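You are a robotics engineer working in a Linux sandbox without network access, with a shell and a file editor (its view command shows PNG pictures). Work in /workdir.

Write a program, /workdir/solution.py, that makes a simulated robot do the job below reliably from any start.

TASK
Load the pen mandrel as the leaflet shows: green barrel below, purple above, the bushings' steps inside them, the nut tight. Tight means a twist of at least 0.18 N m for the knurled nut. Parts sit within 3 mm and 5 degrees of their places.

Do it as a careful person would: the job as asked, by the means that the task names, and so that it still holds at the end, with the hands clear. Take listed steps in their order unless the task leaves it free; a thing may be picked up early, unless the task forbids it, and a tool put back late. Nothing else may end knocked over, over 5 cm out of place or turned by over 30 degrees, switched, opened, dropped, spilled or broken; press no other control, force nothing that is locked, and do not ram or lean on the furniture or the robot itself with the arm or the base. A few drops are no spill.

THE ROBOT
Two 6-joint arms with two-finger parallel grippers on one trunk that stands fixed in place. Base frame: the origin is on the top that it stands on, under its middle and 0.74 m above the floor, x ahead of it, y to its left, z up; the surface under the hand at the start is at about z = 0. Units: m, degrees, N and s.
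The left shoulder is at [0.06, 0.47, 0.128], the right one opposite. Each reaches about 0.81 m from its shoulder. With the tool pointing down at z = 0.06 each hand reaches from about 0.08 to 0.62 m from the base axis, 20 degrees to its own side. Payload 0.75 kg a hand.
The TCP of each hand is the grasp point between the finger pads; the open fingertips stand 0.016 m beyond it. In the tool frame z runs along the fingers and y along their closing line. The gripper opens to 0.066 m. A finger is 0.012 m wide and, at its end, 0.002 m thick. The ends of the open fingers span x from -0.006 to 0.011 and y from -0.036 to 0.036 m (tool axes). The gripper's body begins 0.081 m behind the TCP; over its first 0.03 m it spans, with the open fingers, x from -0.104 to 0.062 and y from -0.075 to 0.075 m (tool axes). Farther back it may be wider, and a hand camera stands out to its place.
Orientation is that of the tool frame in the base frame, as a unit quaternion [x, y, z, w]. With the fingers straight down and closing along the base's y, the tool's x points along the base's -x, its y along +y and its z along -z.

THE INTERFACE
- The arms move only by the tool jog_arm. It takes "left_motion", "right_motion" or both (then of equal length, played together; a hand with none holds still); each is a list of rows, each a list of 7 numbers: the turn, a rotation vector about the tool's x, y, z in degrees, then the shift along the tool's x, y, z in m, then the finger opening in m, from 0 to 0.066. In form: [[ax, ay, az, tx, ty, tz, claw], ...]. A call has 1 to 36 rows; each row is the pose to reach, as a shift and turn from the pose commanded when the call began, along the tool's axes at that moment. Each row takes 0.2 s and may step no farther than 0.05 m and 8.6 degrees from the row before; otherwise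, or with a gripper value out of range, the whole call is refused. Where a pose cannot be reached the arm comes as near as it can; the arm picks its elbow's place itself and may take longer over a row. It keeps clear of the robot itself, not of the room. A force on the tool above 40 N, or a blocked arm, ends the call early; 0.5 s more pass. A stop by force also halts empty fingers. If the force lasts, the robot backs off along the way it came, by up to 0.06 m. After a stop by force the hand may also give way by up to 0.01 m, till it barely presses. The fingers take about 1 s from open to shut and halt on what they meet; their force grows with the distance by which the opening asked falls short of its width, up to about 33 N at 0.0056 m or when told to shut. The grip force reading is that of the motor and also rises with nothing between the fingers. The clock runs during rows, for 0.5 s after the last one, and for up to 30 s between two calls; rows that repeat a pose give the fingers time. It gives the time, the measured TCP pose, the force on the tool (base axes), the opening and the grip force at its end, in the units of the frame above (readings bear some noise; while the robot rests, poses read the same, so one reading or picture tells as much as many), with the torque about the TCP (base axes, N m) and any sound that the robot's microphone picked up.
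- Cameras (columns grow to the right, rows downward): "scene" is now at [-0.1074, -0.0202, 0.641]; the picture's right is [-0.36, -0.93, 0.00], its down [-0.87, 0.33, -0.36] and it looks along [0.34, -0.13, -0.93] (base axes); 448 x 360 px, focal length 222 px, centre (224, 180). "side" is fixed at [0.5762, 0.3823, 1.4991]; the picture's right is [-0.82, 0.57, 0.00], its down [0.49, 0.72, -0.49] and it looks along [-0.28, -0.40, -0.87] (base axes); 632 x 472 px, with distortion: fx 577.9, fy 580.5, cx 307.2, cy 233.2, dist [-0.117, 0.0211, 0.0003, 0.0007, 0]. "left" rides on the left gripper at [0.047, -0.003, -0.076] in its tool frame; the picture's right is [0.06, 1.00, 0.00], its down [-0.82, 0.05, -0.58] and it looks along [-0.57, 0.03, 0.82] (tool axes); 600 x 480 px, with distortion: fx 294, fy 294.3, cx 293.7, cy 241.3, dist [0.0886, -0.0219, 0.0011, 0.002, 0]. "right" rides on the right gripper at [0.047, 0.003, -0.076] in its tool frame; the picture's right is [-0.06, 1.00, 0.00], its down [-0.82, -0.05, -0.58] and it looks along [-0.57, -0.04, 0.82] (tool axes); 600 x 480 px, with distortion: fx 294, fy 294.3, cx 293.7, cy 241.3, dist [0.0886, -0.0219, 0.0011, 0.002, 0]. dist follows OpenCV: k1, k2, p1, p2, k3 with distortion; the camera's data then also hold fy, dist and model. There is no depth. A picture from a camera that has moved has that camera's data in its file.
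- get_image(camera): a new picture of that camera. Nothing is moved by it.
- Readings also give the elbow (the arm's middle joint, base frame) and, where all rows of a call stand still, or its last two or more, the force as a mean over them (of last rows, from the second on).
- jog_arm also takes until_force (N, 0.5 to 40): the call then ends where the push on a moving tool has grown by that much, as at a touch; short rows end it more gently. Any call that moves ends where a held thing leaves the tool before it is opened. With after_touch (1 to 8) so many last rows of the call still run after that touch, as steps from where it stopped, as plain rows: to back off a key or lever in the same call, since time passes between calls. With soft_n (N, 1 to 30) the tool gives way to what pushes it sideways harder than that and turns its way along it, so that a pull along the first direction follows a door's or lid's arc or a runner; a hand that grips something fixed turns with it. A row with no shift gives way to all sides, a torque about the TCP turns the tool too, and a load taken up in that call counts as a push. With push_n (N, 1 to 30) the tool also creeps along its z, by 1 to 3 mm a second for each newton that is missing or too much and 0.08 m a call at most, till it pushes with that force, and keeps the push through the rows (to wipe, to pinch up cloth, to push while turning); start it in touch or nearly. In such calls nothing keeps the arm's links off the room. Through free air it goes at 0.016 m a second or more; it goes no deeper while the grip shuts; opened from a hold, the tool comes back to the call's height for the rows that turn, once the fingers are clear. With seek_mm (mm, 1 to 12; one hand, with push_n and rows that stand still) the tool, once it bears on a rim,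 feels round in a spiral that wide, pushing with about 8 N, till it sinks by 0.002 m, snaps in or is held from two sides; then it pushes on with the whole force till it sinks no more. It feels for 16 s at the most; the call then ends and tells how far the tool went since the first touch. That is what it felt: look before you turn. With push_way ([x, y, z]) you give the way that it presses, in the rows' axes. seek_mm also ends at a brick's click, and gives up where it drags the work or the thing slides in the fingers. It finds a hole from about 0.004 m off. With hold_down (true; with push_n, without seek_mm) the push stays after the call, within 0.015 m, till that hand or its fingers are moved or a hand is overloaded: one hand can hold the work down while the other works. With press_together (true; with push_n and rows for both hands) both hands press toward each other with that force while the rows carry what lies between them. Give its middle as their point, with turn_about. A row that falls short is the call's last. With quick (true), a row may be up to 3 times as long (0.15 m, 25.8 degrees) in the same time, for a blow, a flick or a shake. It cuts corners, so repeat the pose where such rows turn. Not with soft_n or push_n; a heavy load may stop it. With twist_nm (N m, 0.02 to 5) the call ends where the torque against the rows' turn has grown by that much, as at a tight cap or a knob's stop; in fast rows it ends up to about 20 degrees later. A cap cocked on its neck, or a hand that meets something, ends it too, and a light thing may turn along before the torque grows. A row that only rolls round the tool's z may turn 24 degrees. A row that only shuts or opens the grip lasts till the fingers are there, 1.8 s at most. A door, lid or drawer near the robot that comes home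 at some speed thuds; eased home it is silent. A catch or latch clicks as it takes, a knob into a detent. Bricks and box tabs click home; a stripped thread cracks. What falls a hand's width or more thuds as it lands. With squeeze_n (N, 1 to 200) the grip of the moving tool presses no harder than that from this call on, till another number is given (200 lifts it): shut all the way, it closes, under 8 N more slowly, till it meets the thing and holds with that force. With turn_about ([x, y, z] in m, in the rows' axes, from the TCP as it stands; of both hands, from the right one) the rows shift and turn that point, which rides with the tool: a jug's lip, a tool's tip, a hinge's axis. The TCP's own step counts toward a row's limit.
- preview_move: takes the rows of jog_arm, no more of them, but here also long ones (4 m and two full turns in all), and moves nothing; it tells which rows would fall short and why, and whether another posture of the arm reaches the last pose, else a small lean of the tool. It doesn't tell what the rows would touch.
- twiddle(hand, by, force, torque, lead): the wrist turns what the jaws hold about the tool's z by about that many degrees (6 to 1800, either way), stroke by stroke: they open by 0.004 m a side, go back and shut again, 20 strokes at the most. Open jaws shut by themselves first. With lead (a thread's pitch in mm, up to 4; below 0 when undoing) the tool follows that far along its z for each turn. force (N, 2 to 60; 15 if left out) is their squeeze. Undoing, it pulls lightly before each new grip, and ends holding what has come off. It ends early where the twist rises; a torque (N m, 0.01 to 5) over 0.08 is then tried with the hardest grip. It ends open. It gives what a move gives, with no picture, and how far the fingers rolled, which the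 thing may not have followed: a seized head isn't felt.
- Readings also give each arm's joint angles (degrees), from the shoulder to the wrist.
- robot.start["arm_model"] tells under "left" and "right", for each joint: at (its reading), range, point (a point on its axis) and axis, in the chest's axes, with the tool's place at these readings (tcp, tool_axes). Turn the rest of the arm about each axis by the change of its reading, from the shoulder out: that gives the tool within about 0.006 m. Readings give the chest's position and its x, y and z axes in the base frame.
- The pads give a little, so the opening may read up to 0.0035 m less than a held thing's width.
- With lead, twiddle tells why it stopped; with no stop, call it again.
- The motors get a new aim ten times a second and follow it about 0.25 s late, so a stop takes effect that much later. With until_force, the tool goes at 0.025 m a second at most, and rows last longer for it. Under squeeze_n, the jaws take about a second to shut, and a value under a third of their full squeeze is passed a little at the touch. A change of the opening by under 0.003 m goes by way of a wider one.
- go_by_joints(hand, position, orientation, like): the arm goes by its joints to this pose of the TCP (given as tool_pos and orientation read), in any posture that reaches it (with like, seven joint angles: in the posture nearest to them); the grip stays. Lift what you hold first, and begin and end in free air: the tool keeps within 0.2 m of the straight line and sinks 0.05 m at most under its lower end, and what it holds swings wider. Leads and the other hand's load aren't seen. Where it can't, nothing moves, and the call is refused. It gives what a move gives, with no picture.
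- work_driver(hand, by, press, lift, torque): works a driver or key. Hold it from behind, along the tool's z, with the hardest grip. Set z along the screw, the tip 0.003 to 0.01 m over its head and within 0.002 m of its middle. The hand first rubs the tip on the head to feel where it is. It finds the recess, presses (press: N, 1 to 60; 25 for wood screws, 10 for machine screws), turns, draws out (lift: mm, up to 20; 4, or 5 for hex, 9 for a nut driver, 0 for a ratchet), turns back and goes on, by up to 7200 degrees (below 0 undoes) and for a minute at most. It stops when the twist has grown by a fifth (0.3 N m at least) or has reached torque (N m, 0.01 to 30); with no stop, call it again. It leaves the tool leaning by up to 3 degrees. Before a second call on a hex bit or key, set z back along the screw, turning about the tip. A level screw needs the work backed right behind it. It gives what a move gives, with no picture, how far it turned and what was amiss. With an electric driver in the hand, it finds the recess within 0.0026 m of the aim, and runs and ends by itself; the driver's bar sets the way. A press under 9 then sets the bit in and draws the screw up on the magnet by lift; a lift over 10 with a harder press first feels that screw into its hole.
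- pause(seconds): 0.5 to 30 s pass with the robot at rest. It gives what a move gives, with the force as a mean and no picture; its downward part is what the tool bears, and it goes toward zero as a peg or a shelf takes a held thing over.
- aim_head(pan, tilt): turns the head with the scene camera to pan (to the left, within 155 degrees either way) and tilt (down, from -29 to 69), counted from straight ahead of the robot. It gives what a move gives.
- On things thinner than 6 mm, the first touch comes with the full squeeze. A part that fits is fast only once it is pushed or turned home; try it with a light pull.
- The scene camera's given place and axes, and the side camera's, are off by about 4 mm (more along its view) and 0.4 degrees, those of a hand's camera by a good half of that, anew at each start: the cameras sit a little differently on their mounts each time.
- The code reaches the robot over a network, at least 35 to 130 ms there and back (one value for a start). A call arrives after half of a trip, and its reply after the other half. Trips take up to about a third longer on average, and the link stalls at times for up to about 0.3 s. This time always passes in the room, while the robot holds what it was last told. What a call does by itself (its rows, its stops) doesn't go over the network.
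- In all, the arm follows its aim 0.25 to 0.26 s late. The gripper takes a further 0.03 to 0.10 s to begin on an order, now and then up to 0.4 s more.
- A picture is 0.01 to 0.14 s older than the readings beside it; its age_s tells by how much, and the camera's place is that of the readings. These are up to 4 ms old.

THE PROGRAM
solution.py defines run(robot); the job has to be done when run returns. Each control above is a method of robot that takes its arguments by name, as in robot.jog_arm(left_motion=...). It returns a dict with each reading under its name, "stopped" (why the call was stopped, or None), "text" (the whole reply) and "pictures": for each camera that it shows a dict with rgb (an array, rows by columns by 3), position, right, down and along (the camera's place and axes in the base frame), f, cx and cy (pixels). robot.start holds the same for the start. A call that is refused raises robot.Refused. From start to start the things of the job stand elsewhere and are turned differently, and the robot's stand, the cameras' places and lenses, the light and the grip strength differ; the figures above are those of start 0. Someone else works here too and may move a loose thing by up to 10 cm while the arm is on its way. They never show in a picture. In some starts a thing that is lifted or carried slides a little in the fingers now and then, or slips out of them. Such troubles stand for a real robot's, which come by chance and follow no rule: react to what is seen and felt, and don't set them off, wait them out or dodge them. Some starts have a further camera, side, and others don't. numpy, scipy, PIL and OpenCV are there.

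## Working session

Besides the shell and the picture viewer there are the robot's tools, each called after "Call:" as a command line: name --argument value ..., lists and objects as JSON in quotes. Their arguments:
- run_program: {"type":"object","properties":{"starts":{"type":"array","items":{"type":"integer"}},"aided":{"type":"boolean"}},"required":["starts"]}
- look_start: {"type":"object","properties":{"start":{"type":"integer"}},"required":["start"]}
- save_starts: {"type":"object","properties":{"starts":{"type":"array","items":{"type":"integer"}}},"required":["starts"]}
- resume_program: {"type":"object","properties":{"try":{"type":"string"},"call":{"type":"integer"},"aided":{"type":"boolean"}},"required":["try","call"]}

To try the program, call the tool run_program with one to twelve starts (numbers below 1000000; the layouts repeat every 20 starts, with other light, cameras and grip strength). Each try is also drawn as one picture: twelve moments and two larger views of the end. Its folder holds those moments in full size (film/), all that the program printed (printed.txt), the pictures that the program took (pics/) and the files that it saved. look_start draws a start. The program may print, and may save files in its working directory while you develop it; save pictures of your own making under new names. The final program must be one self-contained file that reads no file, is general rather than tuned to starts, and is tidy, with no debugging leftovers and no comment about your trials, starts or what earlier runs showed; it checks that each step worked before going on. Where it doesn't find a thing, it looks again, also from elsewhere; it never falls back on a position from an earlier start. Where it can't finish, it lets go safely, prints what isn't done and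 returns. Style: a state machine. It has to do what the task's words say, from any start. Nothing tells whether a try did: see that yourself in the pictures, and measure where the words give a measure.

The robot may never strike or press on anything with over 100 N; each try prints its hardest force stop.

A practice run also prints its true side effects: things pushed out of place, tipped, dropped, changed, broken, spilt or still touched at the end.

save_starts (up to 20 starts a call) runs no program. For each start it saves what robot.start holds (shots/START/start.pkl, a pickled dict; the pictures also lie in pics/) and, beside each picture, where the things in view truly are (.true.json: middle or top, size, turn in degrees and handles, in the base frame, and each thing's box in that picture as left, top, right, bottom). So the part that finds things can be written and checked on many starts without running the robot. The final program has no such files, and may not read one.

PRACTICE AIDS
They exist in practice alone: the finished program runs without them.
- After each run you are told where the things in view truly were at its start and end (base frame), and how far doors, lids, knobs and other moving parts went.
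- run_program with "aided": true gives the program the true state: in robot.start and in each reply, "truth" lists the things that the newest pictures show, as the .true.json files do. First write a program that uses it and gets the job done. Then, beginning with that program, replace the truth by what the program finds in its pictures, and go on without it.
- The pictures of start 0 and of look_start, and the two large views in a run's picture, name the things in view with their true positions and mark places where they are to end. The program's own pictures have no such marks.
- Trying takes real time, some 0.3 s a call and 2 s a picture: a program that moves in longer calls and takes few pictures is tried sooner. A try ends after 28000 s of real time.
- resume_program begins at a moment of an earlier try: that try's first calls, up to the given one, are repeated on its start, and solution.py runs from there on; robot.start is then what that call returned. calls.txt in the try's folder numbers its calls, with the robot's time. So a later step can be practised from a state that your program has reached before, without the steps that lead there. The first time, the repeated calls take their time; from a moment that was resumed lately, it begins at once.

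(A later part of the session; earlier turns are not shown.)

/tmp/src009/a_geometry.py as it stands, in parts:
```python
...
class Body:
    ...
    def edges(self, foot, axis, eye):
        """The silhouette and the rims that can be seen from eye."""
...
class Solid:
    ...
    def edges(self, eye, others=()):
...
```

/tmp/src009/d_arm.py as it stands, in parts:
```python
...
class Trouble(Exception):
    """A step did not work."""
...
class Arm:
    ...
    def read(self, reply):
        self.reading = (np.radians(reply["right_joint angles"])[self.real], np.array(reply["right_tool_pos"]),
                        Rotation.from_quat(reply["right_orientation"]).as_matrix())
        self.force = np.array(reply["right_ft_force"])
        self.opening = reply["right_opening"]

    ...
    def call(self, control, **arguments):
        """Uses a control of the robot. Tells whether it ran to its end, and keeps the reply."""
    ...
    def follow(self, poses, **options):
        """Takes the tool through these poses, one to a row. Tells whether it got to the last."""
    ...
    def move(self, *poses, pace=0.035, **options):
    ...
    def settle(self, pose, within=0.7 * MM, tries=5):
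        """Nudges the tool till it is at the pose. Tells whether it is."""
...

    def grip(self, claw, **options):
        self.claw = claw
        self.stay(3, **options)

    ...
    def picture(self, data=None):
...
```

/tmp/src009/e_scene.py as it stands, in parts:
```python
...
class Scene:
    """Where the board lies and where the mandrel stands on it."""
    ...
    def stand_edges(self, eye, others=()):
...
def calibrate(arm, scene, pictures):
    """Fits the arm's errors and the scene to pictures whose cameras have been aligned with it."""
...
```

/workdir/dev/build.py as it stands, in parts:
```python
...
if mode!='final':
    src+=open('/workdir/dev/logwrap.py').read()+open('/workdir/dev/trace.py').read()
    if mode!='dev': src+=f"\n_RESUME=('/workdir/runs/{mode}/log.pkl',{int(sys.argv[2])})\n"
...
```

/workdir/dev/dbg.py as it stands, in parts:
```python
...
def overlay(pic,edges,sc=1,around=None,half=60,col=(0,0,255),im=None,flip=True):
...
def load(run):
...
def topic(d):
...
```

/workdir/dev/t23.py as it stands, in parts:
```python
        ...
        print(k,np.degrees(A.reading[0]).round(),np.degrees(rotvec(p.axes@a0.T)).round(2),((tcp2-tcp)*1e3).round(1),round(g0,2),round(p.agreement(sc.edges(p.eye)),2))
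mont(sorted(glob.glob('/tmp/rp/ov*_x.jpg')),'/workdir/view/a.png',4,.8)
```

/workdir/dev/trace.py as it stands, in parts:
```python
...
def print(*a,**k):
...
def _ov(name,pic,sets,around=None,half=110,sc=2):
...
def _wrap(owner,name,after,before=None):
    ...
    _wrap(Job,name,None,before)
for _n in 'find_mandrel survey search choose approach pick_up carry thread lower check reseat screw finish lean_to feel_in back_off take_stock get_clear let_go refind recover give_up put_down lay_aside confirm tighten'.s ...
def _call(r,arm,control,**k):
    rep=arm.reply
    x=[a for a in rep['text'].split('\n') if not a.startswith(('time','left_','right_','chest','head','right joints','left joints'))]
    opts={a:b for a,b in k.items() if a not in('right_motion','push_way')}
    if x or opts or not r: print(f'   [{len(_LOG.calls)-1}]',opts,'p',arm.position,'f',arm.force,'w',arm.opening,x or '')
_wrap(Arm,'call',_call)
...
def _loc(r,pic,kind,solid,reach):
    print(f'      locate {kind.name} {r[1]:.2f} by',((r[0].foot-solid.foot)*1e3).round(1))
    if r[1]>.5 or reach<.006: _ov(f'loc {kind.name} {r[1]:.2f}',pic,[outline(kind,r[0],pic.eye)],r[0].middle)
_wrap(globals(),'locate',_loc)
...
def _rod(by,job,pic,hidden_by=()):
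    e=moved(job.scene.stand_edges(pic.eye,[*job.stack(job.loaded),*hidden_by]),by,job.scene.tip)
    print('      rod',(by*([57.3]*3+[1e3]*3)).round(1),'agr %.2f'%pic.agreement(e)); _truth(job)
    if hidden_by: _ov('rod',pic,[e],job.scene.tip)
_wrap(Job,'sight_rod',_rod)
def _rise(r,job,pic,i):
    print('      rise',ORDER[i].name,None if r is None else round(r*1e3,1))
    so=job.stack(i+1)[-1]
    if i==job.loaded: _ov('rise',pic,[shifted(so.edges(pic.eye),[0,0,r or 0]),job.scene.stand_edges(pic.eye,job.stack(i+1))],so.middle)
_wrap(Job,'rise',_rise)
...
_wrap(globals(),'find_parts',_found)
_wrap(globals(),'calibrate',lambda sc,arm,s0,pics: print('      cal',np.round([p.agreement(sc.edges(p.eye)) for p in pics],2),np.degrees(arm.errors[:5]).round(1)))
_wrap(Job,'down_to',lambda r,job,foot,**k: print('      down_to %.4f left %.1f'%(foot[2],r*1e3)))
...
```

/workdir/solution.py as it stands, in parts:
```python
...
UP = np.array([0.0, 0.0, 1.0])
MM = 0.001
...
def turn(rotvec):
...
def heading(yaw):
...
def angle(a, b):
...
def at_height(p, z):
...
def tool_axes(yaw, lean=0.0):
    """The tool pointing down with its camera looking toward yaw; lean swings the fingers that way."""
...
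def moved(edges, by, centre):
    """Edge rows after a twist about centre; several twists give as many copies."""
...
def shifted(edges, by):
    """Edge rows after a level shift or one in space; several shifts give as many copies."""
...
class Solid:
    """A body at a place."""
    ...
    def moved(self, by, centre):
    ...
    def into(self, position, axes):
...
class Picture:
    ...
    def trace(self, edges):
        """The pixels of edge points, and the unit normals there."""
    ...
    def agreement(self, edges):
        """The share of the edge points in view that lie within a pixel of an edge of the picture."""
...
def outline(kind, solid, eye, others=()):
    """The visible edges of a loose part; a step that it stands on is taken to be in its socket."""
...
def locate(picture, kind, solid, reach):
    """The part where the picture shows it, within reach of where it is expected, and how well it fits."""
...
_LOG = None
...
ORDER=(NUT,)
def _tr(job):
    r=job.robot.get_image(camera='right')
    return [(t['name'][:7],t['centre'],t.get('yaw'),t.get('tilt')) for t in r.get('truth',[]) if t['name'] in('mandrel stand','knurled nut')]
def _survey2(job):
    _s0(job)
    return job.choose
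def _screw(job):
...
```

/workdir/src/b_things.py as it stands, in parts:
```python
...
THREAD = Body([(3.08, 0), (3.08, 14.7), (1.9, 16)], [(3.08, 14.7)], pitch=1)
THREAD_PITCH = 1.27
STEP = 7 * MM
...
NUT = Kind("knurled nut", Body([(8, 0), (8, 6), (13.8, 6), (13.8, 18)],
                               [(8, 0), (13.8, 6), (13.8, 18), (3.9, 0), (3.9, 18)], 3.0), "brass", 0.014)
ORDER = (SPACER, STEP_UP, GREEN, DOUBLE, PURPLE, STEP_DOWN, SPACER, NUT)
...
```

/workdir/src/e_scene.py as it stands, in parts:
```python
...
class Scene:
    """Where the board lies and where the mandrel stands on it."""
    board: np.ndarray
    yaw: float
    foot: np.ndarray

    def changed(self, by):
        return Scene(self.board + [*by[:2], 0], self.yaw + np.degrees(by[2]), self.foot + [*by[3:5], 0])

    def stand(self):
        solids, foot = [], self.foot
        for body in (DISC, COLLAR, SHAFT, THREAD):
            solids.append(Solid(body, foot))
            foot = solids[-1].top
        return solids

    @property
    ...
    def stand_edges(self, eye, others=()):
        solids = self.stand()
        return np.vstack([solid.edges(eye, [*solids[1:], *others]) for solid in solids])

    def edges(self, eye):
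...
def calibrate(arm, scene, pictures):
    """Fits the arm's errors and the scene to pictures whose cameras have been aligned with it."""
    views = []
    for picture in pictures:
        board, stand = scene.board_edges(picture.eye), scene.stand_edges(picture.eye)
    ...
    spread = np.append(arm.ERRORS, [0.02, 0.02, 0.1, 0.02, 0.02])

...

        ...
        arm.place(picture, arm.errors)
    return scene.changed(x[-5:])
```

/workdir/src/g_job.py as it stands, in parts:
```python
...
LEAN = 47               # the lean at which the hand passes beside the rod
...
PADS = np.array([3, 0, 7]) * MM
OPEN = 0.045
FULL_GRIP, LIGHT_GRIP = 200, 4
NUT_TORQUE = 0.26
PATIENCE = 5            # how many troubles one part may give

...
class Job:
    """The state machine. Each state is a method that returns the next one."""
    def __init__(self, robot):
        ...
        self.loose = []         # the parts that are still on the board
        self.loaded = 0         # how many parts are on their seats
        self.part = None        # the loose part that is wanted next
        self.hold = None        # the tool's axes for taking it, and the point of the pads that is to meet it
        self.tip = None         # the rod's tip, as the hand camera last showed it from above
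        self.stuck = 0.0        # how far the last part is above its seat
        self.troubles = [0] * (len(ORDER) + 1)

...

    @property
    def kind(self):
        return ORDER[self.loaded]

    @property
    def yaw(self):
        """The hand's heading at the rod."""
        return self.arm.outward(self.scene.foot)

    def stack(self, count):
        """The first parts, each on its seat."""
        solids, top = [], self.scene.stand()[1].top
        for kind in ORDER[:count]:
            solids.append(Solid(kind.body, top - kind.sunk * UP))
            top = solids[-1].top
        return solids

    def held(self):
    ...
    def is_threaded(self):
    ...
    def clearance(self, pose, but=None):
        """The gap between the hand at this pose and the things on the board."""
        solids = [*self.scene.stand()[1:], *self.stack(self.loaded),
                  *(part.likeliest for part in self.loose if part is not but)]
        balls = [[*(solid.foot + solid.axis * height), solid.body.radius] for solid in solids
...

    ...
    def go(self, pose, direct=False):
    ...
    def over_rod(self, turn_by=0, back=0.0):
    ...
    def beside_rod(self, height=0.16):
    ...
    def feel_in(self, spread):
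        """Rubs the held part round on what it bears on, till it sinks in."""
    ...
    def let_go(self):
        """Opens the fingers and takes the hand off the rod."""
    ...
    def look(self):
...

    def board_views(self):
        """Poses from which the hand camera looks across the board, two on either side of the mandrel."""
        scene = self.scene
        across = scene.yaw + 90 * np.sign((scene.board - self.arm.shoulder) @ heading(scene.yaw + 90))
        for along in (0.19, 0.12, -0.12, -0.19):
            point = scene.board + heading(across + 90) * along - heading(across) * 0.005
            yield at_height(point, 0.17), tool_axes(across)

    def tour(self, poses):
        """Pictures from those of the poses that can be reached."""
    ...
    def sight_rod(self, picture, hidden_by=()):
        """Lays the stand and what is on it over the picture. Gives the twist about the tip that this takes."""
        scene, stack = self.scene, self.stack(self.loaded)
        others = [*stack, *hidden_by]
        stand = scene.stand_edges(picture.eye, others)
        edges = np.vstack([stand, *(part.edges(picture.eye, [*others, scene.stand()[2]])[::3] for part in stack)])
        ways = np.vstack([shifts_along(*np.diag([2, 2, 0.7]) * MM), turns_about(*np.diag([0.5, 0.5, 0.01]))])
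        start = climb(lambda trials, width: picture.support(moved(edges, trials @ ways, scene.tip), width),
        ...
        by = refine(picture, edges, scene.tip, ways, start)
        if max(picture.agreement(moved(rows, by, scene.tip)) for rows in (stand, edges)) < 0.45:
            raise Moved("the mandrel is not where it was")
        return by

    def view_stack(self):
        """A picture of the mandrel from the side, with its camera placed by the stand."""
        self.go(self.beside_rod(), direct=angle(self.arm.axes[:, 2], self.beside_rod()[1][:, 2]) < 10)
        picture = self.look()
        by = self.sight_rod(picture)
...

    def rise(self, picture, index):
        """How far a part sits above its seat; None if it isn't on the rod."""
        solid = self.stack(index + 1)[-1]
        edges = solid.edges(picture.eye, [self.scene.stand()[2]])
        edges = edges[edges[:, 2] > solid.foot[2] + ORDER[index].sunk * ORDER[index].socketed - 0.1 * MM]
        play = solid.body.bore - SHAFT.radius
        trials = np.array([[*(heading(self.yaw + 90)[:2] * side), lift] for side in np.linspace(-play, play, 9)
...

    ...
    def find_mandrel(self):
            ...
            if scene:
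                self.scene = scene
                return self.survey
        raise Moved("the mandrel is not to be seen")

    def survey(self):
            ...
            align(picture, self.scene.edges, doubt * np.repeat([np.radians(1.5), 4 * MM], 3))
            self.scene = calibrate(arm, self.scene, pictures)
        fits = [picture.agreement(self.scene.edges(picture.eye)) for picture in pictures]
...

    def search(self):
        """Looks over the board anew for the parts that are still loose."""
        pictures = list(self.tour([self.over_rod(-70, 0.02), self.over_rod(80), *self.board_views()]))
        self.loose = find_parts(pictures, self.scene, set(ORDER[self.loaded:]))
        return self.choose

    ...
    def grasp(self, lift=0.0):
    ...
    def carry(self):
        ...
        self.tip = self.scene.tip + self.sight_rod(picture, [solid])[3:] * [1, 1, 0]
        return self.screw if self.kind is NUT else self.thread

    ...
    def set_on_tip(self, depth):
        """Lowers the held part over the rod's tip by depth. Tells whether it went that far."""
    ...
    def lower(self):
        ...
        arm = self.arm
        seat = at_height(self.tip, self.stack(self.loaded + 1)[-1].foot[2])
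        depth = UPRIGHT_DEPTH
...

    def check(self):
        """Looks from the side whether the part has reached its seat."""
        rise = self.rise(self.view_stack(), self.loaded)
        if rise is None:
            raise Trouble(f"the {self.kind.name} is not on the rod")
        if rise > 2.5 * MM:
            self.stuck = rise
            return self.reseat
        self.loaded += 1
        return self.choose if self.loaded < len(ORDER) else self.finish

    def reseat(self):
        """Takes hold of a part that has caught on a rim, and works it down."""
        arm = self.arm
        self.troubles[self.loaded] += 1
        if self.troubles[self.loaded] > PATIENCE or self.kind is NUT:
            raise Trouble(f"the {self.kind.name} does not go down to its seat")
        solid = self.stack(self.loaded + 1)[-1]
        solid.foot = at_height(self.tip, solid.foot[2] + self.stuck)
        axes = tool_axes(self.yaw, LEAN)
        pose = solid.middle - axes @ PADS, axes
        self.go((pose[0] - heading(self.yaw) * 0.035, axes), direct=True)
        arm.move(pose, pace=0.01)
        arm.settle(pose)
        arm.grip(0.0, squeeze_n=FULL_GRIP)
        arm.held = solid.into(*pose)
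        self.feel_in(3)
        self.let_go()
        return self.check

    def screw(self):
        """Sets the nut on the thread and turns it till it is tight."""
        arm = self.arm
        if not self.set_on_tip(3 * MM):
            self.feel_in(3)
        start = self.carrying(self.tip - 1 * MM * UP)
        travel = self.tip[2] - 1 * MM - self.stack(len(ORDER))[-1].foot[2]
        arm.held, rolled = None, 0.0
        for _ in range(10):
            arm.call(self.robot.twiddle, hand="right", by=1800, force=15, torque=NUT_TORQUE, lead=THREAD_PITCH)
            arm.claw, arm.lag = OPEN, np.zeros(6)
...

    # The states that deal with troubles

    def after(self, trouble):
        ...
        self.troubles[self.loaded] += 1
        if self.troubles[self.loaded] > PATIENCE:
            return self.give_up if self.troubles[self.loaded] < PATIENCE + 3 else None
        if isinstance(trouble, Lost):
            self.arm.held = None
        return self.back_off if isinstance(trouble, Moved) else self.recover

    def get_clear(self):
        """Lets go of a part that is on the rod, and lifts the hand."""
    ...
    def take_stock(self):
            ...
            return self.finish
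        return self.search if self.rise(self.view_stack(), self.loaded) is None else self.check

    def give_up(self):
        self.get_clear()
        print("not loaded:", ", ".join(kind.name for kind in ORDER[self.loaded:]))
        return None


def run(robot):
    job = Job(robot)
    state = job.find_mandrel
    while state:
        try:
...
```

```bash
cd /workdir; cat dev/grab_held.py; grep -nE "rise|rod \[" runs/013_start2{2,6,7,8}/printed.txt 2>/dev/null | cut -c1-140 | grep -B1 rise | head -120; ls runs/013_start26 | grep -v '^ov'
```

```text
import sys; sys.path.insert(0,'/workdir/dev')
from replay import *
import pickle
for run in sys.argv[1:]:
    src=open(f'/workdir/runs/{run}/solution.py').read()+'''
_G=[]
def _pd(p): return dict(rgb=p.rgb,eye=p.eye.copy(),axes=p.axes.copy(),focal=p.focal,centre=p.centre,dist=p.dist,blocked=p.blocked)
def _nm(b): return [k.name for k in ORDER if k.body is b][0]
_wrap(globals(),'locate_held',lambda r,p,s,axes,pads:_G.append(('held',_nm(s.body),_pd(p),s.foot,s.axis,axes,pads)))
_wrap(Job,'rise',lambda r,j,p,i:_G.append(('rise',i,_pd(p),j.scene.board,j.scene.yaw,j.scene.foot,j.loaded)))
'''
    try: replay(run,src=src)
    except BaseException as e: print(run,repr(e))
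    G=sys.modules['sol'].__dict__
    pickle.dump(G['_G'],open(f'/workdir/runs/{run}/held.pkl','wb')); print(run,len(G['_G']))
runs/013_start22/printed.txt:49:      rod [ 0.2 -0.1 -0.  -1.1 -1.4  0.9] agr 0.83
runs/013_start22/printed.txt:51:      rise black spacer 0.2
--
runs/013_start22/printed.txt:82:      rod [ 0.3 -0.2  0.  -1.2 -1.8  1.2] agr 0.79
runs/013_start22/printed.txt:84:      rise lower end bushing 1.2
runs/013_start22/printed.txt:90:      rod [-0.3  0.1  0.  -0.1  0.2  0.8] agr 0.82
runs/013_start22/printed.txt:92:      rise green barrel None
runs/013_start22/printed.txt:105:      rod [-0.3  0.2  0.  -0.2  0.2  1.1] agr 0.80
runs/013_start22/printed.txt:107:      rise green barrel None
runs/013_start22/printed.txt:120:      rod [ 0.1 -0.   0.  -0.8 -1.2  0.8] agr 0.82
runs/013_start22/printed.txt:122:      rise green barrel None
runs/013_start22/printed.txt:135:      rod [ 0.2 -0.2  0.  -1.3 -1.4  0.5] agr 0.81
runs/013_start22/printed.txt:137:      rise green barrel None
runs/013_start22/printed.txt:150:      rod [ 0.1 -0.  -0.  -0.7 -1.3  0.6] agr 0.82
runs/013_start22/printed.txt:152:      rise green barrel None
--
runs/013_start26/printed.txt:50:      rod [-0.1 -0.3  0.  -0.4 -1.2  0.6] agr 0.82
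runs/013_start26/printed.txt:52:      rise black spacer -0.2
--
runs/013_start26/printed.txt:83:      rod [ 0.1 -0.2  0.  -0.5 -1.3  0.8] agr 0.84
runs/013_start26/printed.txt:85:      rise lower end bushing 1.0
--
runs/013_start26/printed.txt:116:      rod [-0.2 -0.2 -0.   0.1 -0.6  1.2] agr 0.78
runs/013_start26/printed.txt:118:      rise green barrel 0.0
--
runs/013_start26/printed.txt:144:      rod [-0.2 -0.1 -0.   0.4 -0.4  0.7] agr 0.74
runs/013_start26/printed.txt:146:      rise double bushing 0.5
--
runs/013_start26/printed.txt:172:      rod [-0.1 -0.1 -0.   0.3 -0.   0.7] agr 0.76
runs/013_start26/printed.txt:174:      rise purple barrel 0.0
--
runs/013_start26/printed.txt:200:      rod [-0.3 -0.1  0.   0.4 -0.   0.9] agr 0.78
runs/013_start26/printed.txt:202:      rise upper end bushing 0.5
--
runs/013_start26/printed.txt:228:      rod [-0.  -0.1 -0.   0.2 -0.3  0.6] agr 0.63
runs/013_start26/printed.txt:230:      rise black spacer -0.2
--
runs/013_start26/printed.txt:260:      rod [-0.3  0.3 -0.   2.5 -0.3  0.6] agr 0.74
runs/013_start26/printed.txt:262:      rise knurled nut 2.3
--
runs/013_start27/printed.txt:52:      rod [ 0.1 -0.1 -0.  -0.3 -1.   0.2] agr 0.81
runs/013_start27/printed.txt:54:      rise black spacer -0.2
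--
runs/013_start27/printed.txt:85:      rod [ 0.2 -0.2 -0.  -0.8 -1.6  0.2] agr 0.81
runs/013_start27/printed.txt:87:      rise lower end bushing 1.0
--
runs/013_start27/printed.txt:119:      rod [ 0.1 -0.2 -0.  -0.4 -1.4  0.3] agr 0.77
runs/013_start27/printed.txt:121:      rise green barrel 0.0
--
runs/013_start27/printed.txt:147:      rod [ 0.1 -0.1  0.  -0.3 -0.9  0.2] agr 0.79
runs/013_start27/printed.txt:149:      rise double bushing 0.2
--
runs/013_start27/printed.txt:175:      rod [ 0.  -0.1  0.  -0.1 -0.5  0.4] agr 0.73
runs/013_start27/printed.txt:177:      rise purple barrel 0.2
--
runs/013_start27/printed.txt:203:      rod [ 0.1 -0.1  0.  -0.4 -0.8  0.3] agr 0.77
runs/013_start27/printed.txt:205:      rise upper end bushing 0.5
--
runs/013_start27/printed.txt:231:      rod [-0.  -0.  -0.  -0.1 -0.4  0.7] agr 0.60
runs/013_start27/printed.txt:233:      rise black spacer -0.8
--
runs/013_start27/printed.txt:264:      rod [-0.6  0.2 -0.   5.3 -9.8 -0.2] agr 0.66
runs/013_start27/printed.txt:266:      rise knurled nut 2.8
runs/013_start27/printed.txt:272:      rod [-0.6  0.2 -0.   5.7 -9.3 -0.4] agr 0.73
runs/013_start27/printed.txt:274:      rise knurled nut None
runs/013_start27/printed.txt:282:      rod [-1.  -0.3  0.   3.9 -7.7 -0.7] agr 0.62
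runs/013_start27/printed.txt:284:      rise knurled nut None
runs/013_start27/printed.txt:292:      rod [-1.  -0.3  0.   3.8 -7.6 -0.5] agr 0.66
runs/013_start27/printed.txt:294:      rise knurled nut None
runs/013_start27/printed.txt:302:      rod [ -0.3  -0.   -0.    4.1 -12.    0.2] agr 0.62
runs/013_start27/printed.txt:304:      rise knurled nut 0.8
runs/013_start27/printed.txt:306:      rod [-0.7  0.2 -0.   5.6 -9.8 -0.1] agr 0.71
runs/013_start27/printed.txt:308:      rise knurled nut None
--
runs/013_start28/printed.txt:49:      rod [ 0.2 -0.1 -0.  -0.4 -0.3  0.4] agr 0.84
runs/013_start28/printed.txt:51:      rise black spacer -0.2
--
runs/013_start28/printed.txt:83:      rod [ 0.2 -0.1  0.  -0.3 -0.4  0.4] agr 0.82
runs/013_start28/printed.txt:85:      rise lower end bushing 1.0
runs/013_start28/printed.txt:91:      rod [-0.2  0.2  0.   0.4  0.9  0.6] agr 0.88
runs/013_start28/printed.txt:93:      rise green barrel None
runs/013_start28/printed.txt:106:      rod [-0.2  0.1  0.   0.5  0.6  0.8] agr 0.84
runs/013_start28/printed.txt:108:      rise green barrel None
runs/013_start28/printed.txt:121:      rod [-0.2  0.1 -0.   0.4  0.7  0.9] agr 0.87
runs/013_start28/printed.txt:123:      rise green barrel None
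runs/013_start28/printed.txt:136:      rod [-0.2  0.1  0.   0.3  0.9  1. ] agr 0.84
runs/013_start28/printed.txt:138:      rise green barrel None
runs/013_start28/printed.txt:151:      rod [-0.2  0.1  0.   0.3  0.8  1. ] agr 0.83
runs/013_start28/printed.txt:153:      rise green barrel None
--
runs/013_start28/printed.txt:192:      rod [ 0.2 -0.1  0.  -0.5 -0.1  0.5] agr 0.81
runs/013_start28/printed.txt:194:      rise green barrel 0.0
--
runs/013_start28/printed.txt:219:      rod [ 0.  -0.   0.  -0.   0.3  0.4] agr 0.79
runs/013_start28/printed.txt:221:      rise double bushing 0.2
--
runs/013_start28/printed.txt:247:      rod [ 0.2 -0.2  0.  -0.5 -0.2  0.1] agr 0.76
runs/013_start28/printed.txt:249:      rise purple barrel 0.5
--
runs/013_start28/printed.txt:277:      rod [ 0.1 -0.1 -0.   0.2  0.1  0.6] agr 0.87
runs/013_start28/printed.txt:279:      rise upper end bushing 0.5
--
runs/013_start28/printed.txt:304:      rod [ 0.  -0.  -0.   0.4  0.4  0.9] agr 0.70
runs/013_start28/printed.txt:306:      rise black spacer -0.5
--
runs/013_start28/printed.txt:331:      rod [ 0.   0.1  0.  -2.3 -1.5  0.4] agr 0.72
runs/013_start28/printed.txt:333:      rise knurled nut 3.3
runs/013_start28/printed.txt:339:      rod [ 0.   0.   0.  -2.4 -1.2  0.4] agr 0.74
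runs/013_start28/printed.txt:341:      rise knurled nut 3.3
runs/013_start28/printed.txt:343:      rod [ 0.1  0.   0.  -2.3 -1.6  0.5] agr 0.71
runs/013_start28/printed.txt:345:      rise knurled nut 3.8
runs/013_start28/printed.txt:351:      rod [ 0.  -0.   0.  -2.8 -1.3  0.4] agr 0.72
runs/013_start28/printed.txt:353:      rise knurled nut 3.5
runs/013_start28/printed.txt:355:      rod [ 0.1  0.1  0.  -2.2 -1.5  0.5] agr 0.68
runs/013_start28/printed.txt:357:      rise knurled nut 3.3
calls.txt
film
film.png
held.pkl
log.pkl
pics
printed.txt
solution.py
survey.pkl
```

```bash
cd /workdir; ls runs/013_start26/*rise* runs/013_start27/*rise* | tr '\n' ' '; cat > dev/t26.py <<'E'
from dbg import *
ims=[]
for run in ('013_start26','013_start27','013_start28'):
    G=pickle.load(open(f'/workdir/runs/{run}/held.pkl','rb'))
    R=[g for g in G if g[0]=='rise' and g[1]==7]
    g=R[0]; p=topic(g[2]); sc=Scene(*g[3:6])
    j=Job.__new__(Job); j.scene=sc
    e=np.vstack([s.edges(p.eye,j.stack(8)) for s in j.stack(8)])
    ims.append(overlay(p,e[:0])); 
    if run=='013_start26': ims.append(overlay(p,e))
cv2.imwrite('/workdir/view/a.png',np.vstack([np.hstack(ims[:2]),np.hstack(ims[2:])]))
E
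cd dev; python t26.py
```

```text
runs/013_start26/ov005_rise.jpg runs/013_start26/ov013_rise.jpg runs/013_start26/ov018_rise.jpg runs/013_start26/ov026_rise.jpg runs/013_start26/ov031_rise.jpg runs/013_start26/ov039_rise.jpg runs/013_start26/ov044_rise.jpg runs/013_start26/ov049_rise.jpg runs/013_start27/ov005_rise.jpg runs/013_start27/ov013_rise.jpg runs/013_start27/ov018_rise.jpg runs/013_start27/ov026_rise.jpg runs/013_start27/ov031_rise.jpg runs/013_start27/ov039_rise.jpg runs/013_start27/ov044_rise.jpg runs/013_start27/ov049_rise.jpg runs/013_start27/ov050_rise.jpg runs/013_start27/ov051_rise.jpg runs/013_start27/ov052_rise.jpg runs/013_start27/ov053_rise.jpg runs/013_start27/ov054_rise.jpg 
```

View /workdir/view/a.png

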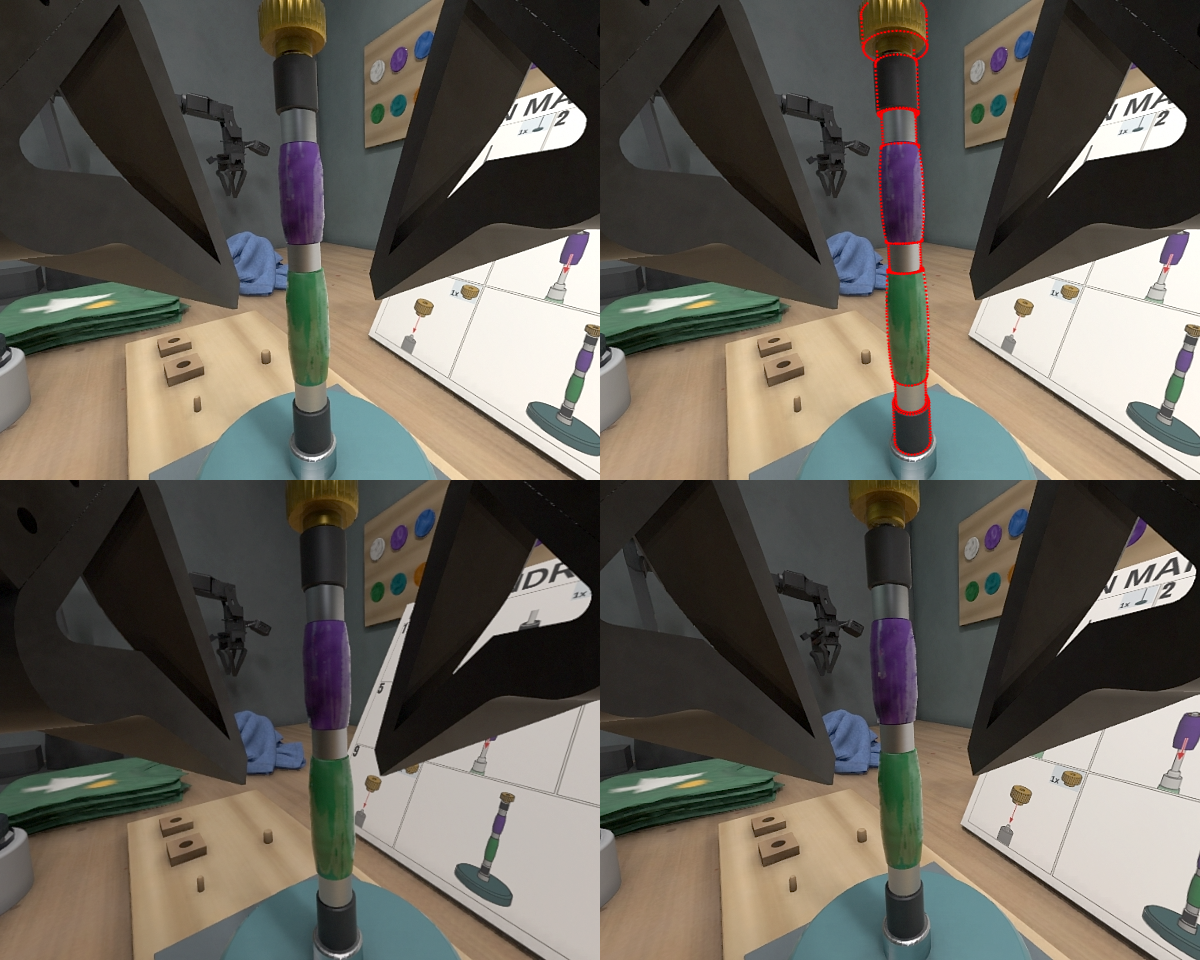

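```bash
cd /workdir
python - <<'E'
import re
def sub(path,a,b,n=1):
    s=open(path).read(); assert s.count(a)>=1,(path,a); assert n!=1 or s.count(a)==1,(path,a,s.count(a)); open(path,'w').write(s.replace(a,b))
e='src/e_scene.py'
sub(e,'''    """Where the board lies and where the mandrel stands on it."""
    board: np.ndarray
    yaw: float
    foot: np.ndarray

    def changed(self, by):
        return Scene(self.board + [*by[:2], 0], self.yaw + np.degrees(by[2]), self.foot + [*by[3:5], 0])
''','''    """Where the board lies, where the mandrel stands on it, and how many parts are on their seats."""
    board: np.ndarray
    yaw: float
    foot: np.ndarray
    loaded: int = 0

    def change(self, by):
        self.board, self.foot = self.board + [*by[:2], 0], self.foot + [*by[3:5], 0]
        self.yaw += np.degrees(by[2])
''')
sub(e,'''    @property
    def tip(self):
        return self.stand()[-1].top
''','''    def seats(self):
        """Every part as it is to sit on the rod."""
        solids, top = [], self.stand()[1].top
        for kind in ORDER:
            solids.append(Solid(kind.body, top - kind.sunk * UP))
            top = solids[-1].top
        return solids

    def stack(self):
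        return self.seats()[:self.loaded]

    @property
    def tip(self):
        return self.stand()[-1].top
''')
sub(e,'''        return np.vstack([solid.edges(eye, [*solids[1:], *others]) for solid in solids])
''','''        return np.vstack([solid.edges(eye, [*solids[1:], *self.stack(), *others]) for solid in solids])

    def stack_edges(self, eye, others=()):
        stack = self.stack()
        return [solid.edges(eye, [*stack, self.stand()[2], *others])[::3] for solid in stack]
''')
sub(e,'''    return scene.changed(x[-5:])''','''    scene.change(x[-5:])''')
d='src/d_arm.py'
sub(d,'''        self.force = np.array(reply["right_ft_force"])
''','''        self.torque = np.array(reply["right_ft_torque"])
''')
sub(d,'''    def grip(self, claw''','''    def roll(self, by, rows, **options):
        """Rolls the tool clockwise about its fingers. Tells whether it got all the way."""
        motion = [[0, 0, by * (row + 1) / rows, 0, 0, 0, self.claw] for row in range(rows)]
        return self.call(self.robot.jog_arm, right_motion=motion, **options)

    def grip(self, claw''')
g='src/g_job.py'
sub(g,'''FULL_GRIP, LIGHT_GRIP = 200, 4
NUT_TORQUE = 0.26
''','''FULL_GRIP, RUNNING_GRIP, LIGHT_GRIP = 200, 15, 4
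STROKE = 288            # how far one stroke turns the nut
SEATING_TORQUE = 0.1
TIGHT_TORQUE = 0.24     # what the nut needs, and a margin for the reading's error
''')
sub(g,'''        self.loaded = 0         # how many parts are on their seats
''','')
sub(g,'''        self.stuck = 0.0        # how far the last part is above its seat
''','''        self.placed = None      # the part that is on the rod but not yet on its seat
        self.strokes = 0        # how often the nut has been gripped and turned
        self.tight = False
''')
sub(g,'''    @property
    def kind(self):
''','''    @property
    def loaded(self):
        return self.scene.loaded if self.scene else 0

    @property
    def kind(self):
''')
sub(g,'''    def stack(self, count):
        """The first parts, each on its seat."""
        solids, top = [], self.scene.stand()[1].top
        for kind in ORDER[:count]:
            solids.append(Solid(kind.body, top - kind.sunk * UP))
            top = solids[-1].top
        return solids
''','''    @property
    def seat(self):
        """The part that is wanted next, as it is to sit on the rod."""
        return self.scene.seats()[self.loaded]
''')
sub(g,"*self.stack(self.loaded),\n","*self.scene.stack(),\n")
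sub(g,'''    def board_views(self):
        """Poses from which the hand camera looks across the board, two on either side of the mandrel."""''','''    def board_views(self, swing=0, height=0.17):
        """Poses from which the hand camera looks over the board, two on either side of the mandrel."""''')
sub(g,"yield at_height(point, 0.17), tool_axes(across)","yield at_height(point, height), tool_axes(across + swing)")
sub(g,'''        scene, stack = self.scene, self.stack(self.loaded)
        others = [*stack, *hidden_by]
        stand = scene.stand_edges(picture.eye, others)
        edges = np.vstack([stand, *(part.edges(picture.eye, [*others, scene.stand()[2]])[::3] for part in stack)])
''','''        scene = self.scene
        stand = scene.stand_edges(picture.eye, hidden_by)
        edges = np.vstack([stand, *scene.stack_edges(picture.eye, hidden_by)])
''')
sub(g,'''        if max(picture.agreement(moved(rows, by, scene.tip)) for rows in (stand, edges)) < 0.45:
''','''        fit = max(picture.agreement(moved(rows, by, scene.tip)) for rows in (stand, edges))
        if fit < 0.45 or np.linalg.norm(by[3:]) > 6 * MM:
''')
sub(g,'''        self.go(self.beside_rod(), direct=angle(self.arm.axes[:, 2], self.beside_rod()[1][:, 2]) < 10)
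''','''        pose = self.beside_rod(max(0.16, self.seat.foot[2] - 0.04))
        self.go(pose, direct=angle(self.arm.axes[:, 2], pose[1][:, 2]) < 10)
''')
sub(g,'''    def rise(self, picture, index):
        """How far a part sits above its seat; None if it isn't on the rod."""
        solid = self.stack(index + 1)[-1]
        edges = solid.edges(picture.eye, [self.scene.stand()[2]])
        edges = edges[edges[:, 2] > solid.foot[2] + ORDER[index].sunk * ORDER[index].socketed - 0.1 * MM]
''','''    def rise(self, picture):
        """How far the part that is wanted next sits above its seat; None if it isn't on the rod."""
        solid = self.seat
        edges = outline(self.kind, solid, picture.eye, [self.scene.stand()[2]])
''')
sub(g,'''                self.scene = scene
                return self.survey''','''                scene.loaded, self.scene = self.loaded, scene
                return self.survey''')
sub(g,"self.scene = calibrate(arm, self.scene, pictures)","calibrate(arm, self.scene, pictures)")
sub(g,'''        """Looks over the board anew for the parts that are still loose."""
        pictures = list(self.tour([self.over_rod(-70, 0.02), self.over_rod(80), *self.board_views()]))
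''','''        """Looks over the board anew, each time also from elsewhere, for the parts that are still loose."""
        swing = (135, 90, -90, 45, -45)[self.troubles[self.loaded] % 5]
        pictures = list(self.tour([self.over_rod(-70, 0.02), self.over_rod(80), *self.board_views(),
                                   *reversed(list(self.board_views(swing, 0.2)))]))
''')
sub(g,"return self.screw if self.kind is NUT else self.thread","return self.start_nut if self.kind is NUT else self.thread")
sub(g,"seat = at_height(self.tip, self.stack(self.loaded + 1)[-1].foot[2])","seat = at_height(self.tip, self.seat.foot[2])")
s=open(g).read()
i=s.index("    def check(self):"); j=s.index("    # The states that deal with troubles")
s=s[:i]+'''    def check(self):
        """Looks from the side whether the part has reached its seat."""
        rise = self.rise(self.view_stack())
        if rise is None:
            raise Trouble(f"the {self.kind.name} is not on the rod")
        self.placed = Solid(self.kind.body, at_height(self.tip, self.seat.foot[2] + rise))
        if rise > 2.5 * MM or (self.kind is NUT and not self.tight):
            return self.reseat
        self.scene.loaded += 1
        return self.choose if self.loaded < len(ORDER) else self.finish

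    def reseat(self):
        """Takes hold again of a part that is not home, and works it down."""
        arm = self.arm
        self.troubles[self.loaded] += 1
        if self.troubles[self.loaded] > PATIENCE:
            raise Trouble(f"the {self.kind.name} does not go down to its seat")
        if self.kind is NUT:
            self.go(self.at_nut(0))
            return self.run_down
        axes = tool_axes(self.yaw, LEAN)
        pose = self.placed.middle - axes @ PADS, axes
        self.go((pose[0] - heading(self.yaw) * 0.035, axes), direct=True)
        arm.move(pose, pace=0.01)
        arm.settle(pose)
        arm.grip(0.0, squeeze_n=FULL_GRIP)
        arm.held = self.placed.into(*pose)
        self.feel_in(3)
        self.let_go()
        return self.check

    # The states that screw the nut on

    def at_nut(self, swing):
        return self.placed.foot + 0.015 * UP, tool_axes(self.yaw + swing)

    def take_nut(self, squeeze):
        """Winds the wrist back, centres the hand on the nut by pictures from two sides, and grips it."""
        arm, nut = self.arm, self.placed
        self.strokes += 1
        if self.strokes > 30:
            raise Trouble("the nut does not get tight")
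        arm.move(self.at_nut(-20))
        for swing in (60, 150):
            arm.move(self.at_nut(swing))
            arm.settle(self.at_nut(swing), tries=2)
            seen, merit = locate(self.look(), NUT, nut, 6 * MM)
            if merit < 0.4:
                raise Trouble("the nut is not on the rod's tip")
            closing = heading(self.yaw + swing + 90)
            nut.foot = nut.foot + closing * ((seen.foot - nut.foot) @ closing)
        arm.settle(self.at_nut(150), within=0.4 * MM)
        arm.grip(0.0, squeeze_n=squeeze)
        if abs(arm.opening - 2 * NUT.body.radius) > 3.5 * MM:
            raise Trouble("the nut is not between the fingers")

    def start_nut(self):
        """Sets the nut on the rod's tip and gives it its first turn."""
        arm = self.arm
        self.set_on_tip(3 * MM)
        position, axes = arm.pose
        spins = turn(-np.radians(np.arange(5, 121, 5))[:, None] * UP)
        arm.follow([(self.tip + spin @ (position - self.tip), spin @ axes) for spin in spins])
        self.placed, arm.held = Solid(NUT.body, self.tip - 2 * MM * UP), None
        arm.grip(OPEN)
        return self.run_down

    def run_down(self):
        """Turns the nut by one stroke, with a grip that slips before the stand would turn."""
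        arm, nut = self.arm, self.placed
        self.take_nut(RUNNING_GRIP)
        free = arm.roll(STROKE, 36, twist_nm=SEATING_TORQUE)
        arm.grip(OPEN)
        lowest = self.seat.foot[2] - 2 * MM
        nut.foot[2] = max(lowest, nut.foot[2] - free * THREAD_PITCH * STROKE / 360)
        return self.run_down if free and nut.foot[2] > lowest else self.tighten

    def tighten(self):
        """Turns the nut slowly with the hardest grip, till the wrist feels the twist that makes it tight."""
        arm = self.arm
        self.take_nut(FULL_GRIP)
        free = arm.roll(24, 24, twist_nm=TIGHT_TORQUE)
        torque = arm.torque[2]
        arm.grip(OPEN)
        self.tight = not free and torque > TIGHT_TORQUE
        if not self.tight:
            return self.tighten if torque > 1.5 * SEATING_TORQUE else self.run_down
        self.scene.foot = self.scene.foot + (self.placed.foot - self.tip) * [1, 1, 0]
        self.tip = at_height(self.placed.foot, self.tip[2])
        self.let_go()
        return self.check

    def finish(self):
        self.go(self.over_rod(0, 0.1))
        return self.report

    def report(self):
        if self.loaded < len(ORDER):
            print("Not done:", ", ".join(kind.name for kind in ORDER[self.loaded:]))
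        return None

'''+s[j:]
open(g,'w').write(s)
sub(g,'''        if self.troubles[self.loaded] > PATIENCE:
            return self.give_up if self.troubles[self.loaded] < PATIENCE + 3 else None
        if isinstance(trouble, Lost):
            self.arm.held = None
''','''        if isinstance(trouble, Lost):
            self.arm.held = None
        if self.troubles[self.loaded] > PATIENCE:
            return self.give_up if self.troubles[self.loaded] < PATIENCE + 4 else self.report
''')
sub(g,"self.rise(self.view_stack(), self.loaded) is None","self.rise(self.view_stack()) is None")
sub(g,'''    def give_up(self):
        self.get_clear()
        print("not loaded:", ", ".join(kind.name for kind in ORDER[self.loaded:]))
        return None
''','''    def give_up(self):
        """Leaves a held part on the rod or where it was taken from, and lifts the hand."""
        arm = self.arm
        if arm.held and not self.is_threaded():
            self.go(self.grasp(0.03))
            arm.move(self.grasp(), pace=0.005, until_force=15)
            arm.held = None
        self.get_clear()
        return self.report
''')
sub('src/b_things.py',"THREAD_PITCH = 1.27","THREAD_PITCH = 1.27 * MM")
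t='dev/trace.py'
sub(t,"put_down lay_aside confirm tighten'","put_down lay_aside confirm tighten start_nut run_down'")
sub(t,"'f',arm.force,","'f',rep['right_ft_force'],'tz',rep['right_ft_torque'][2],")
sub(t,"job.scene.stand_edges(pic.eye,[*job.stack(job.loaded),*hidden_by])","job.scene.stand_edges(pic.eye,hidden_by)")
sub(t,'''def _rise(r,job,pic,i):
    print('      rise',ORDER[i].name,None if r is None else round(r*1e3,1))
    so=job.stack(i+1)[-1]
    if i==job.loaded: _ov('rise',pic,[shifted(so.edges(pic.eye),[0,0,r or 0]),job.scene.stand_edges(pic.eye,job.stack(i+1))],so.middle)''','''def _rise(r,job,pic):
    print('      rise',job.kind.name,None if r is None else round(r*1e3,1))
    so=job.seat
    _ov('rise',pic,[shifted(so.edges(pic.eye),[0,0,r or 0]),job.scene.stand_edges(pic.eye,[so])],so.middle)''')
sub(t,"lambda sc,arm,s0,pics: print","lambda _,arm,sc,pics: print")
sub(t,"if r[1]>.5 or reach<.006:","if r[1]>.5 or reach<.007:")
open(t,'a').write('''def _tr(job):
    for n,kw,r in reversed(_LOG.calls):
        if r.get('truth'): return [(t['name'][:1],t['centre'],t.get('yaw'),t.get('tilt')) for t in r['truth'] if t['name'] in('mandrel stand','knurled nut')]
_wrap(Job,'take_nut',lambda r,job,sq: print('      took',job.placed.foot,_tr(job)))
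_wrap(Arm,'roll',lambda r,A,by,rows,**k: print('      rolled',r,'j7 %.0f'%np.degrees(A.reading[0][5]),A.torque))
''')
E
grep -n "\.force\|self.stack(\|self.stuck" src/*.py; python dev/build.py dev
cat > /tmp/tail.py <<'E'

import os
_START=int(os.getcwd().split('start')[-1]) if 'start' in os.getcwd() else 0
def _now(job):
    job.robot.get_image(camera='right'); return _tr(job)
_fin=Job.finish
def _finish(job):
    if _START%2:
        A=job.arm
        job.go(job.at_nut(0)); job.take_nut(FULL_GRIP); A.grip(OPEN); A.move(job.at_nut(100)); A.grip(0.,squeeze_n=200)
        for i in range(14):
            A.roll(-2,2); print('      back',_now(job))
        A.grip(OPEN); job.let_go()
    return _fin(job)
Job.finish=_finish
E
cat /tmp/tail.py >> solution.py; python -m pyflakes solution.py 2>/dev/null | head
```

```text
src/e_scene.py:66:        return np.vstack([solid.edges(eye, [*solids[1:], *self.stack(), *others]) for solid in solids])
src/e_scene.py:69:        stack = self.stack()
1569 lines
```

```bash
cd /workdir; cat >> solution.py <<'E'
ORDER=(NUT,)
Scene.seats=lambda s:[Solid(NUT.body,s.tip-7*MM*UP)]
E
python -c "import solution" ; rm -f trace.txt
```

```text
(no output)
```

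Call:
run_program --starts '[29,31,33,35]' --aided true

```text
start 29: the program ran to its end; ended at 986 s after 565 calls; force stops 0; side effects: none; picture: runs/015_start29/film.png
truly, at the start (base frame, m): green pen barrel middle [0.235, -0.37, 0.041], turned 90.0 degrees; purple pen barrel middle [0.235, -0.09, 0.036], turned 90.0 degrees; knurled nut middle [0.2, -0.46, 0.023], turned -90.0 degrees; mandrel leaflet middle [0.425, -0.275, 0.133], turned -87.0 degrees; blue t-shirt middle [0.342, 0.233, 0.031]; mandrel stand middle [0.2, -0.23, 0.126], turned -90.0 degrees; red t-shirt middle [0.668, -0.323, 0.031]; mandrel parts board middle [0.2, -0.23, 0.013], turned -90.0 degrees; folded green t-shirt middle [0.095, 0.195, 0.031], turned -89.0 degrees; folded green t-shirt middle [0.105, 0.199, 0.01], turned -91.0 degrees
truly, at the end (base frame, m): black spacer middle [0.165, -0.12, 0.024], turned 90.0 degrees; green pen barrel middle [0.235, -0.37, 0.041], turned 90.0 degrees; purple pen barrel middle [0.235, -0.09, 0.036], turned 90.0 degrees; knurled nut middle [0.202, -0.234, 0.239], turned 66.0 degrees; mandrel stand middle [0.202, -0.234, 0.126], turned -97.0 degrees; mandrel parts board middle [0.2, -0.23, 0.013], turned -90.0 degrees; mandrel leaflet middle [0.425, -0.275, 0.133], turned -87.0 degrees; blue t-shirt middle [0.342, 0.233, 0.031]; folded green t-shirt middle [0.095, 0.195, 0.031], turned -89.0 degrees; folded green t-shirt middle [0.105, 0.199, 0.01], turned -91.0 degrees
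[133] the nut is not between the fingers
[522] the nut does not get tight
[529] the mandrel is not where it was
[563] the nut does not get tight
[565] Not done: knurled nut

start 31: the program ran to its end; ended at 971 s after 571 calls; force stops 0; side effects: none; picture: runs/015_start31/film.png
truly, at the start (base frame, m): black spacer middle [0.165, -0.12, 0.024], turned 90.0 degrees; green pen barrel middle [0.235, -0.37, 0.041], turned 90.0 degrees; double bushing middle [0.165, 0.0, 0.03], turned 90.0 degrees; purple pen barrel middle [0.235, -0.09, 0.036], turned 90.0 degrees; end bushing middle [0.165, -0.06, 0.027], turned 90.0 degrees; black spacer middle [0.165, -0.34, 0.024], turned 90.0 degrees; knurled nut middle [0.2, -0.46, 0.023], turned -90.0 degrees; mandrel leaflet middle [0.423, -0.319, 0.133], turned -91.0 degrees; blue t-shirt middle [0.342, 0.233, 0.031]; red t-shirt middle [0.668, -0.323, 0.031]; mandrel stand middle [0.2, -0.23, 0.126], turned -90.0 degrees; mandrel parts board middle [0.2, -0.23, 0.013], turned -90.0 degrees; folded green t-shirt middle [0.095, 0.195, 0.031], turned -89.0 degrees; folded green t-shirt middle [0.105, 0.199, 0.01], turned -91.0 degrees
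truly, at the end (base frame, m): black spacer middle [0.165, -0.12, 0.024], turned 90.0 degrees; green pen barrel middle [0.235, -0.37, 0.041], turned 90.0 degrees; double bushing middle [0.165, 0.0, 0.03], turned 90.0 degrees; purple pen barrel middle [0.235, -0.09, 0.036], turned 90.0 degrees; end bushing middle [0.165, -0.06, 0.027], turned 90.0 degrees; black spacer middle [0.165, -0.34, 0.024], turned 90.0 degrees; knurled nut middle [0.204, -0.24, 0.239], turned 58.0 degrees; mandrel stand middle [0.204, -0.24, 0.126], turned -104.0 degrees; mandrel parts board middle [0.2, -0.23, 0.013], turned -90.0 degrees; blue t-shirt middle [0.342, 0.233, 0.031]; mandrel leaflet middle [0.423, -0.319, 0.133], turned -91.0 degrees; folded green t-shirt middle [0.095, 0.195, 0.031], turned -89.0 degrees; folded green t-shirt middle [0.105, 0.199, 0.01], turned -91.0 degrees
[161] the nut is not between the fingers
[530] the nut does not get tight
[535] the mandrel is not where it was
[569] the nut does not get tight
[571] Not done: knurled nut

start 33: the program ran to its end; ended at 903 s after 548 calls; force stops 0; side effects: none; picture: runs/015_start33/film.png
truly, at the start (base frame, m): green pen barrel middle [0.235, -0.37, 0.041], turned 90.0 degrees; purple pen barrel middle [0.235, -0.09, 0.036], turned 90.0 degrees; knurled nut middle [0.2, -0.46, 0.023], turned -90.0 degrees; mandrel leaflet middle [0.433, -0.316, 0.133], turned -81.0 degrees; blue t-shirt middle [0.342, 0.233, 0.031]; mandrel stand middle [0.2, -0.23, 0.126], turned -90.0 degrees; mandrel parts board middle [0.2, -0.23, 0.013], turned -90.0 degrees; folded green t-shirt middle [0.095, 0.195, 0.031], turned -89.0 degrees
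truly, at the end (base frame, m): green pen barrel middle [0.235, -0.37, 0.041], turned 90.0 degrees; double bushing middle [0.165, 0.0, 0.03], turned 90.0 degrees; purple pen barrel middle [0.235, -0.09, 0.036], turned 90.0 degrees; end bushing middle [0.165, -0.06, 0.027], turned 90.0 degrees; knurled nut middle [0.198, -0.228, 0.239], turned 63.0 degrees; mandrel stand middle [0.198, -0.228, 0.126], turned -98.0 degrees; mandrel parts board middle [0.2, -0.23, 0.013], turned -90.0 degrees; blue t-shirt middle [0.342, 0.233, 0.031]; mandrel leaflet middle [0.433, -0.316, 0.133], turned -81.0 degrees; folded green t-shirt middle [0.095, 0.195, 0.031], turned -89.0 degrees; folded green t-shirt middle [0.105, 0.199, 0.01], turned -91.0 degrees
[429] the nut is not between the fingers
[499] the nut is not between the fingers
[539] the nut does not get tight
[546] the knurled nut does not go down to its seat
[548] Not done: knurled nut

start 35: the program ran to its end; ended at 902 s after 537 calls; force stops 0; side effects: none; picture: runs/015_start35/film.png
truly, at the start (base frame, m): black spacer middle [0.165, -0.12, 0.024], turned 90.0 degrees; green pen barrel middle [0.235, -0.37, 0.041], turned 90.0 degrees; double bushing middle [0.165, 0.0, 0.03], turned 90.0 degrees; purple pen barrel middle [0.235, -0.09, 0.036], turned 90.0 degrees; black spacer middle [0.165, -0.34, 0.024], turned 90.0 degrees; knurled nut middle [0.2, -0.46, 0.023], turned -90.0 degrees; mandrel leaflet middle [0.442, -0.3, 0.133], turned -96.0 degrees; blue t-shirt middle [0.342, 0.233, 0.031]; mandrel stand middle [0.2, -0.23, 0.126], turned -90.0 degrees; mandrel parts board middle [0.2, -0.23, 0.013], turned -90.0 degrees; folded green t-shirt middle [0.095, 0.195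, 0.031], turned -89.0 degrees
truly, at the end (base frame, m): black spacer middle [0.165, -0.12, 0.024], turned 90.0 degrees; green pen barrel middle [0.235, -0.37, 0.041], turned 90.0 degrees; double bushing middle [0.165, 0.0, 0.03], turned 90.0 degrees; purple pen barrel middle [0.235, -0.09, 0.036], turned 90.0 degrees; end bushing middle [0.165, -0.06, 0.027], turned 90.0 degrees; black spacer middle [0.165, -0.34, 0.024], turned 90.0 degrees; knurled nut middle [0.201, -0.232, 0.239], turned 65.0 degrees; mandrel stand middle [0.201, -0.232, 0.126], turned -94.0 degrees; mandrel parts board middle [0.2, -0.23, 0.013], turned -90.0 degrees; blue t-shirt middle [0.342, 0.233, 0.031]; mandrel leaflet middle [0.442, -0.3, 0.133], turned -96.0 degrees; folded green t-shirt middle [0.095, 0.195, 0.031], turned -89.0 degrees; folded green t-shirt middle [0.105, 0.199, 0.01], turned -91.0 degrees
[140] the nut is not between the fingers
[521] the nut does not get tight
[529] the nut does not get tight
[535] the knurled nut does not go down to its seat
[537] Not done: knurled nut
```

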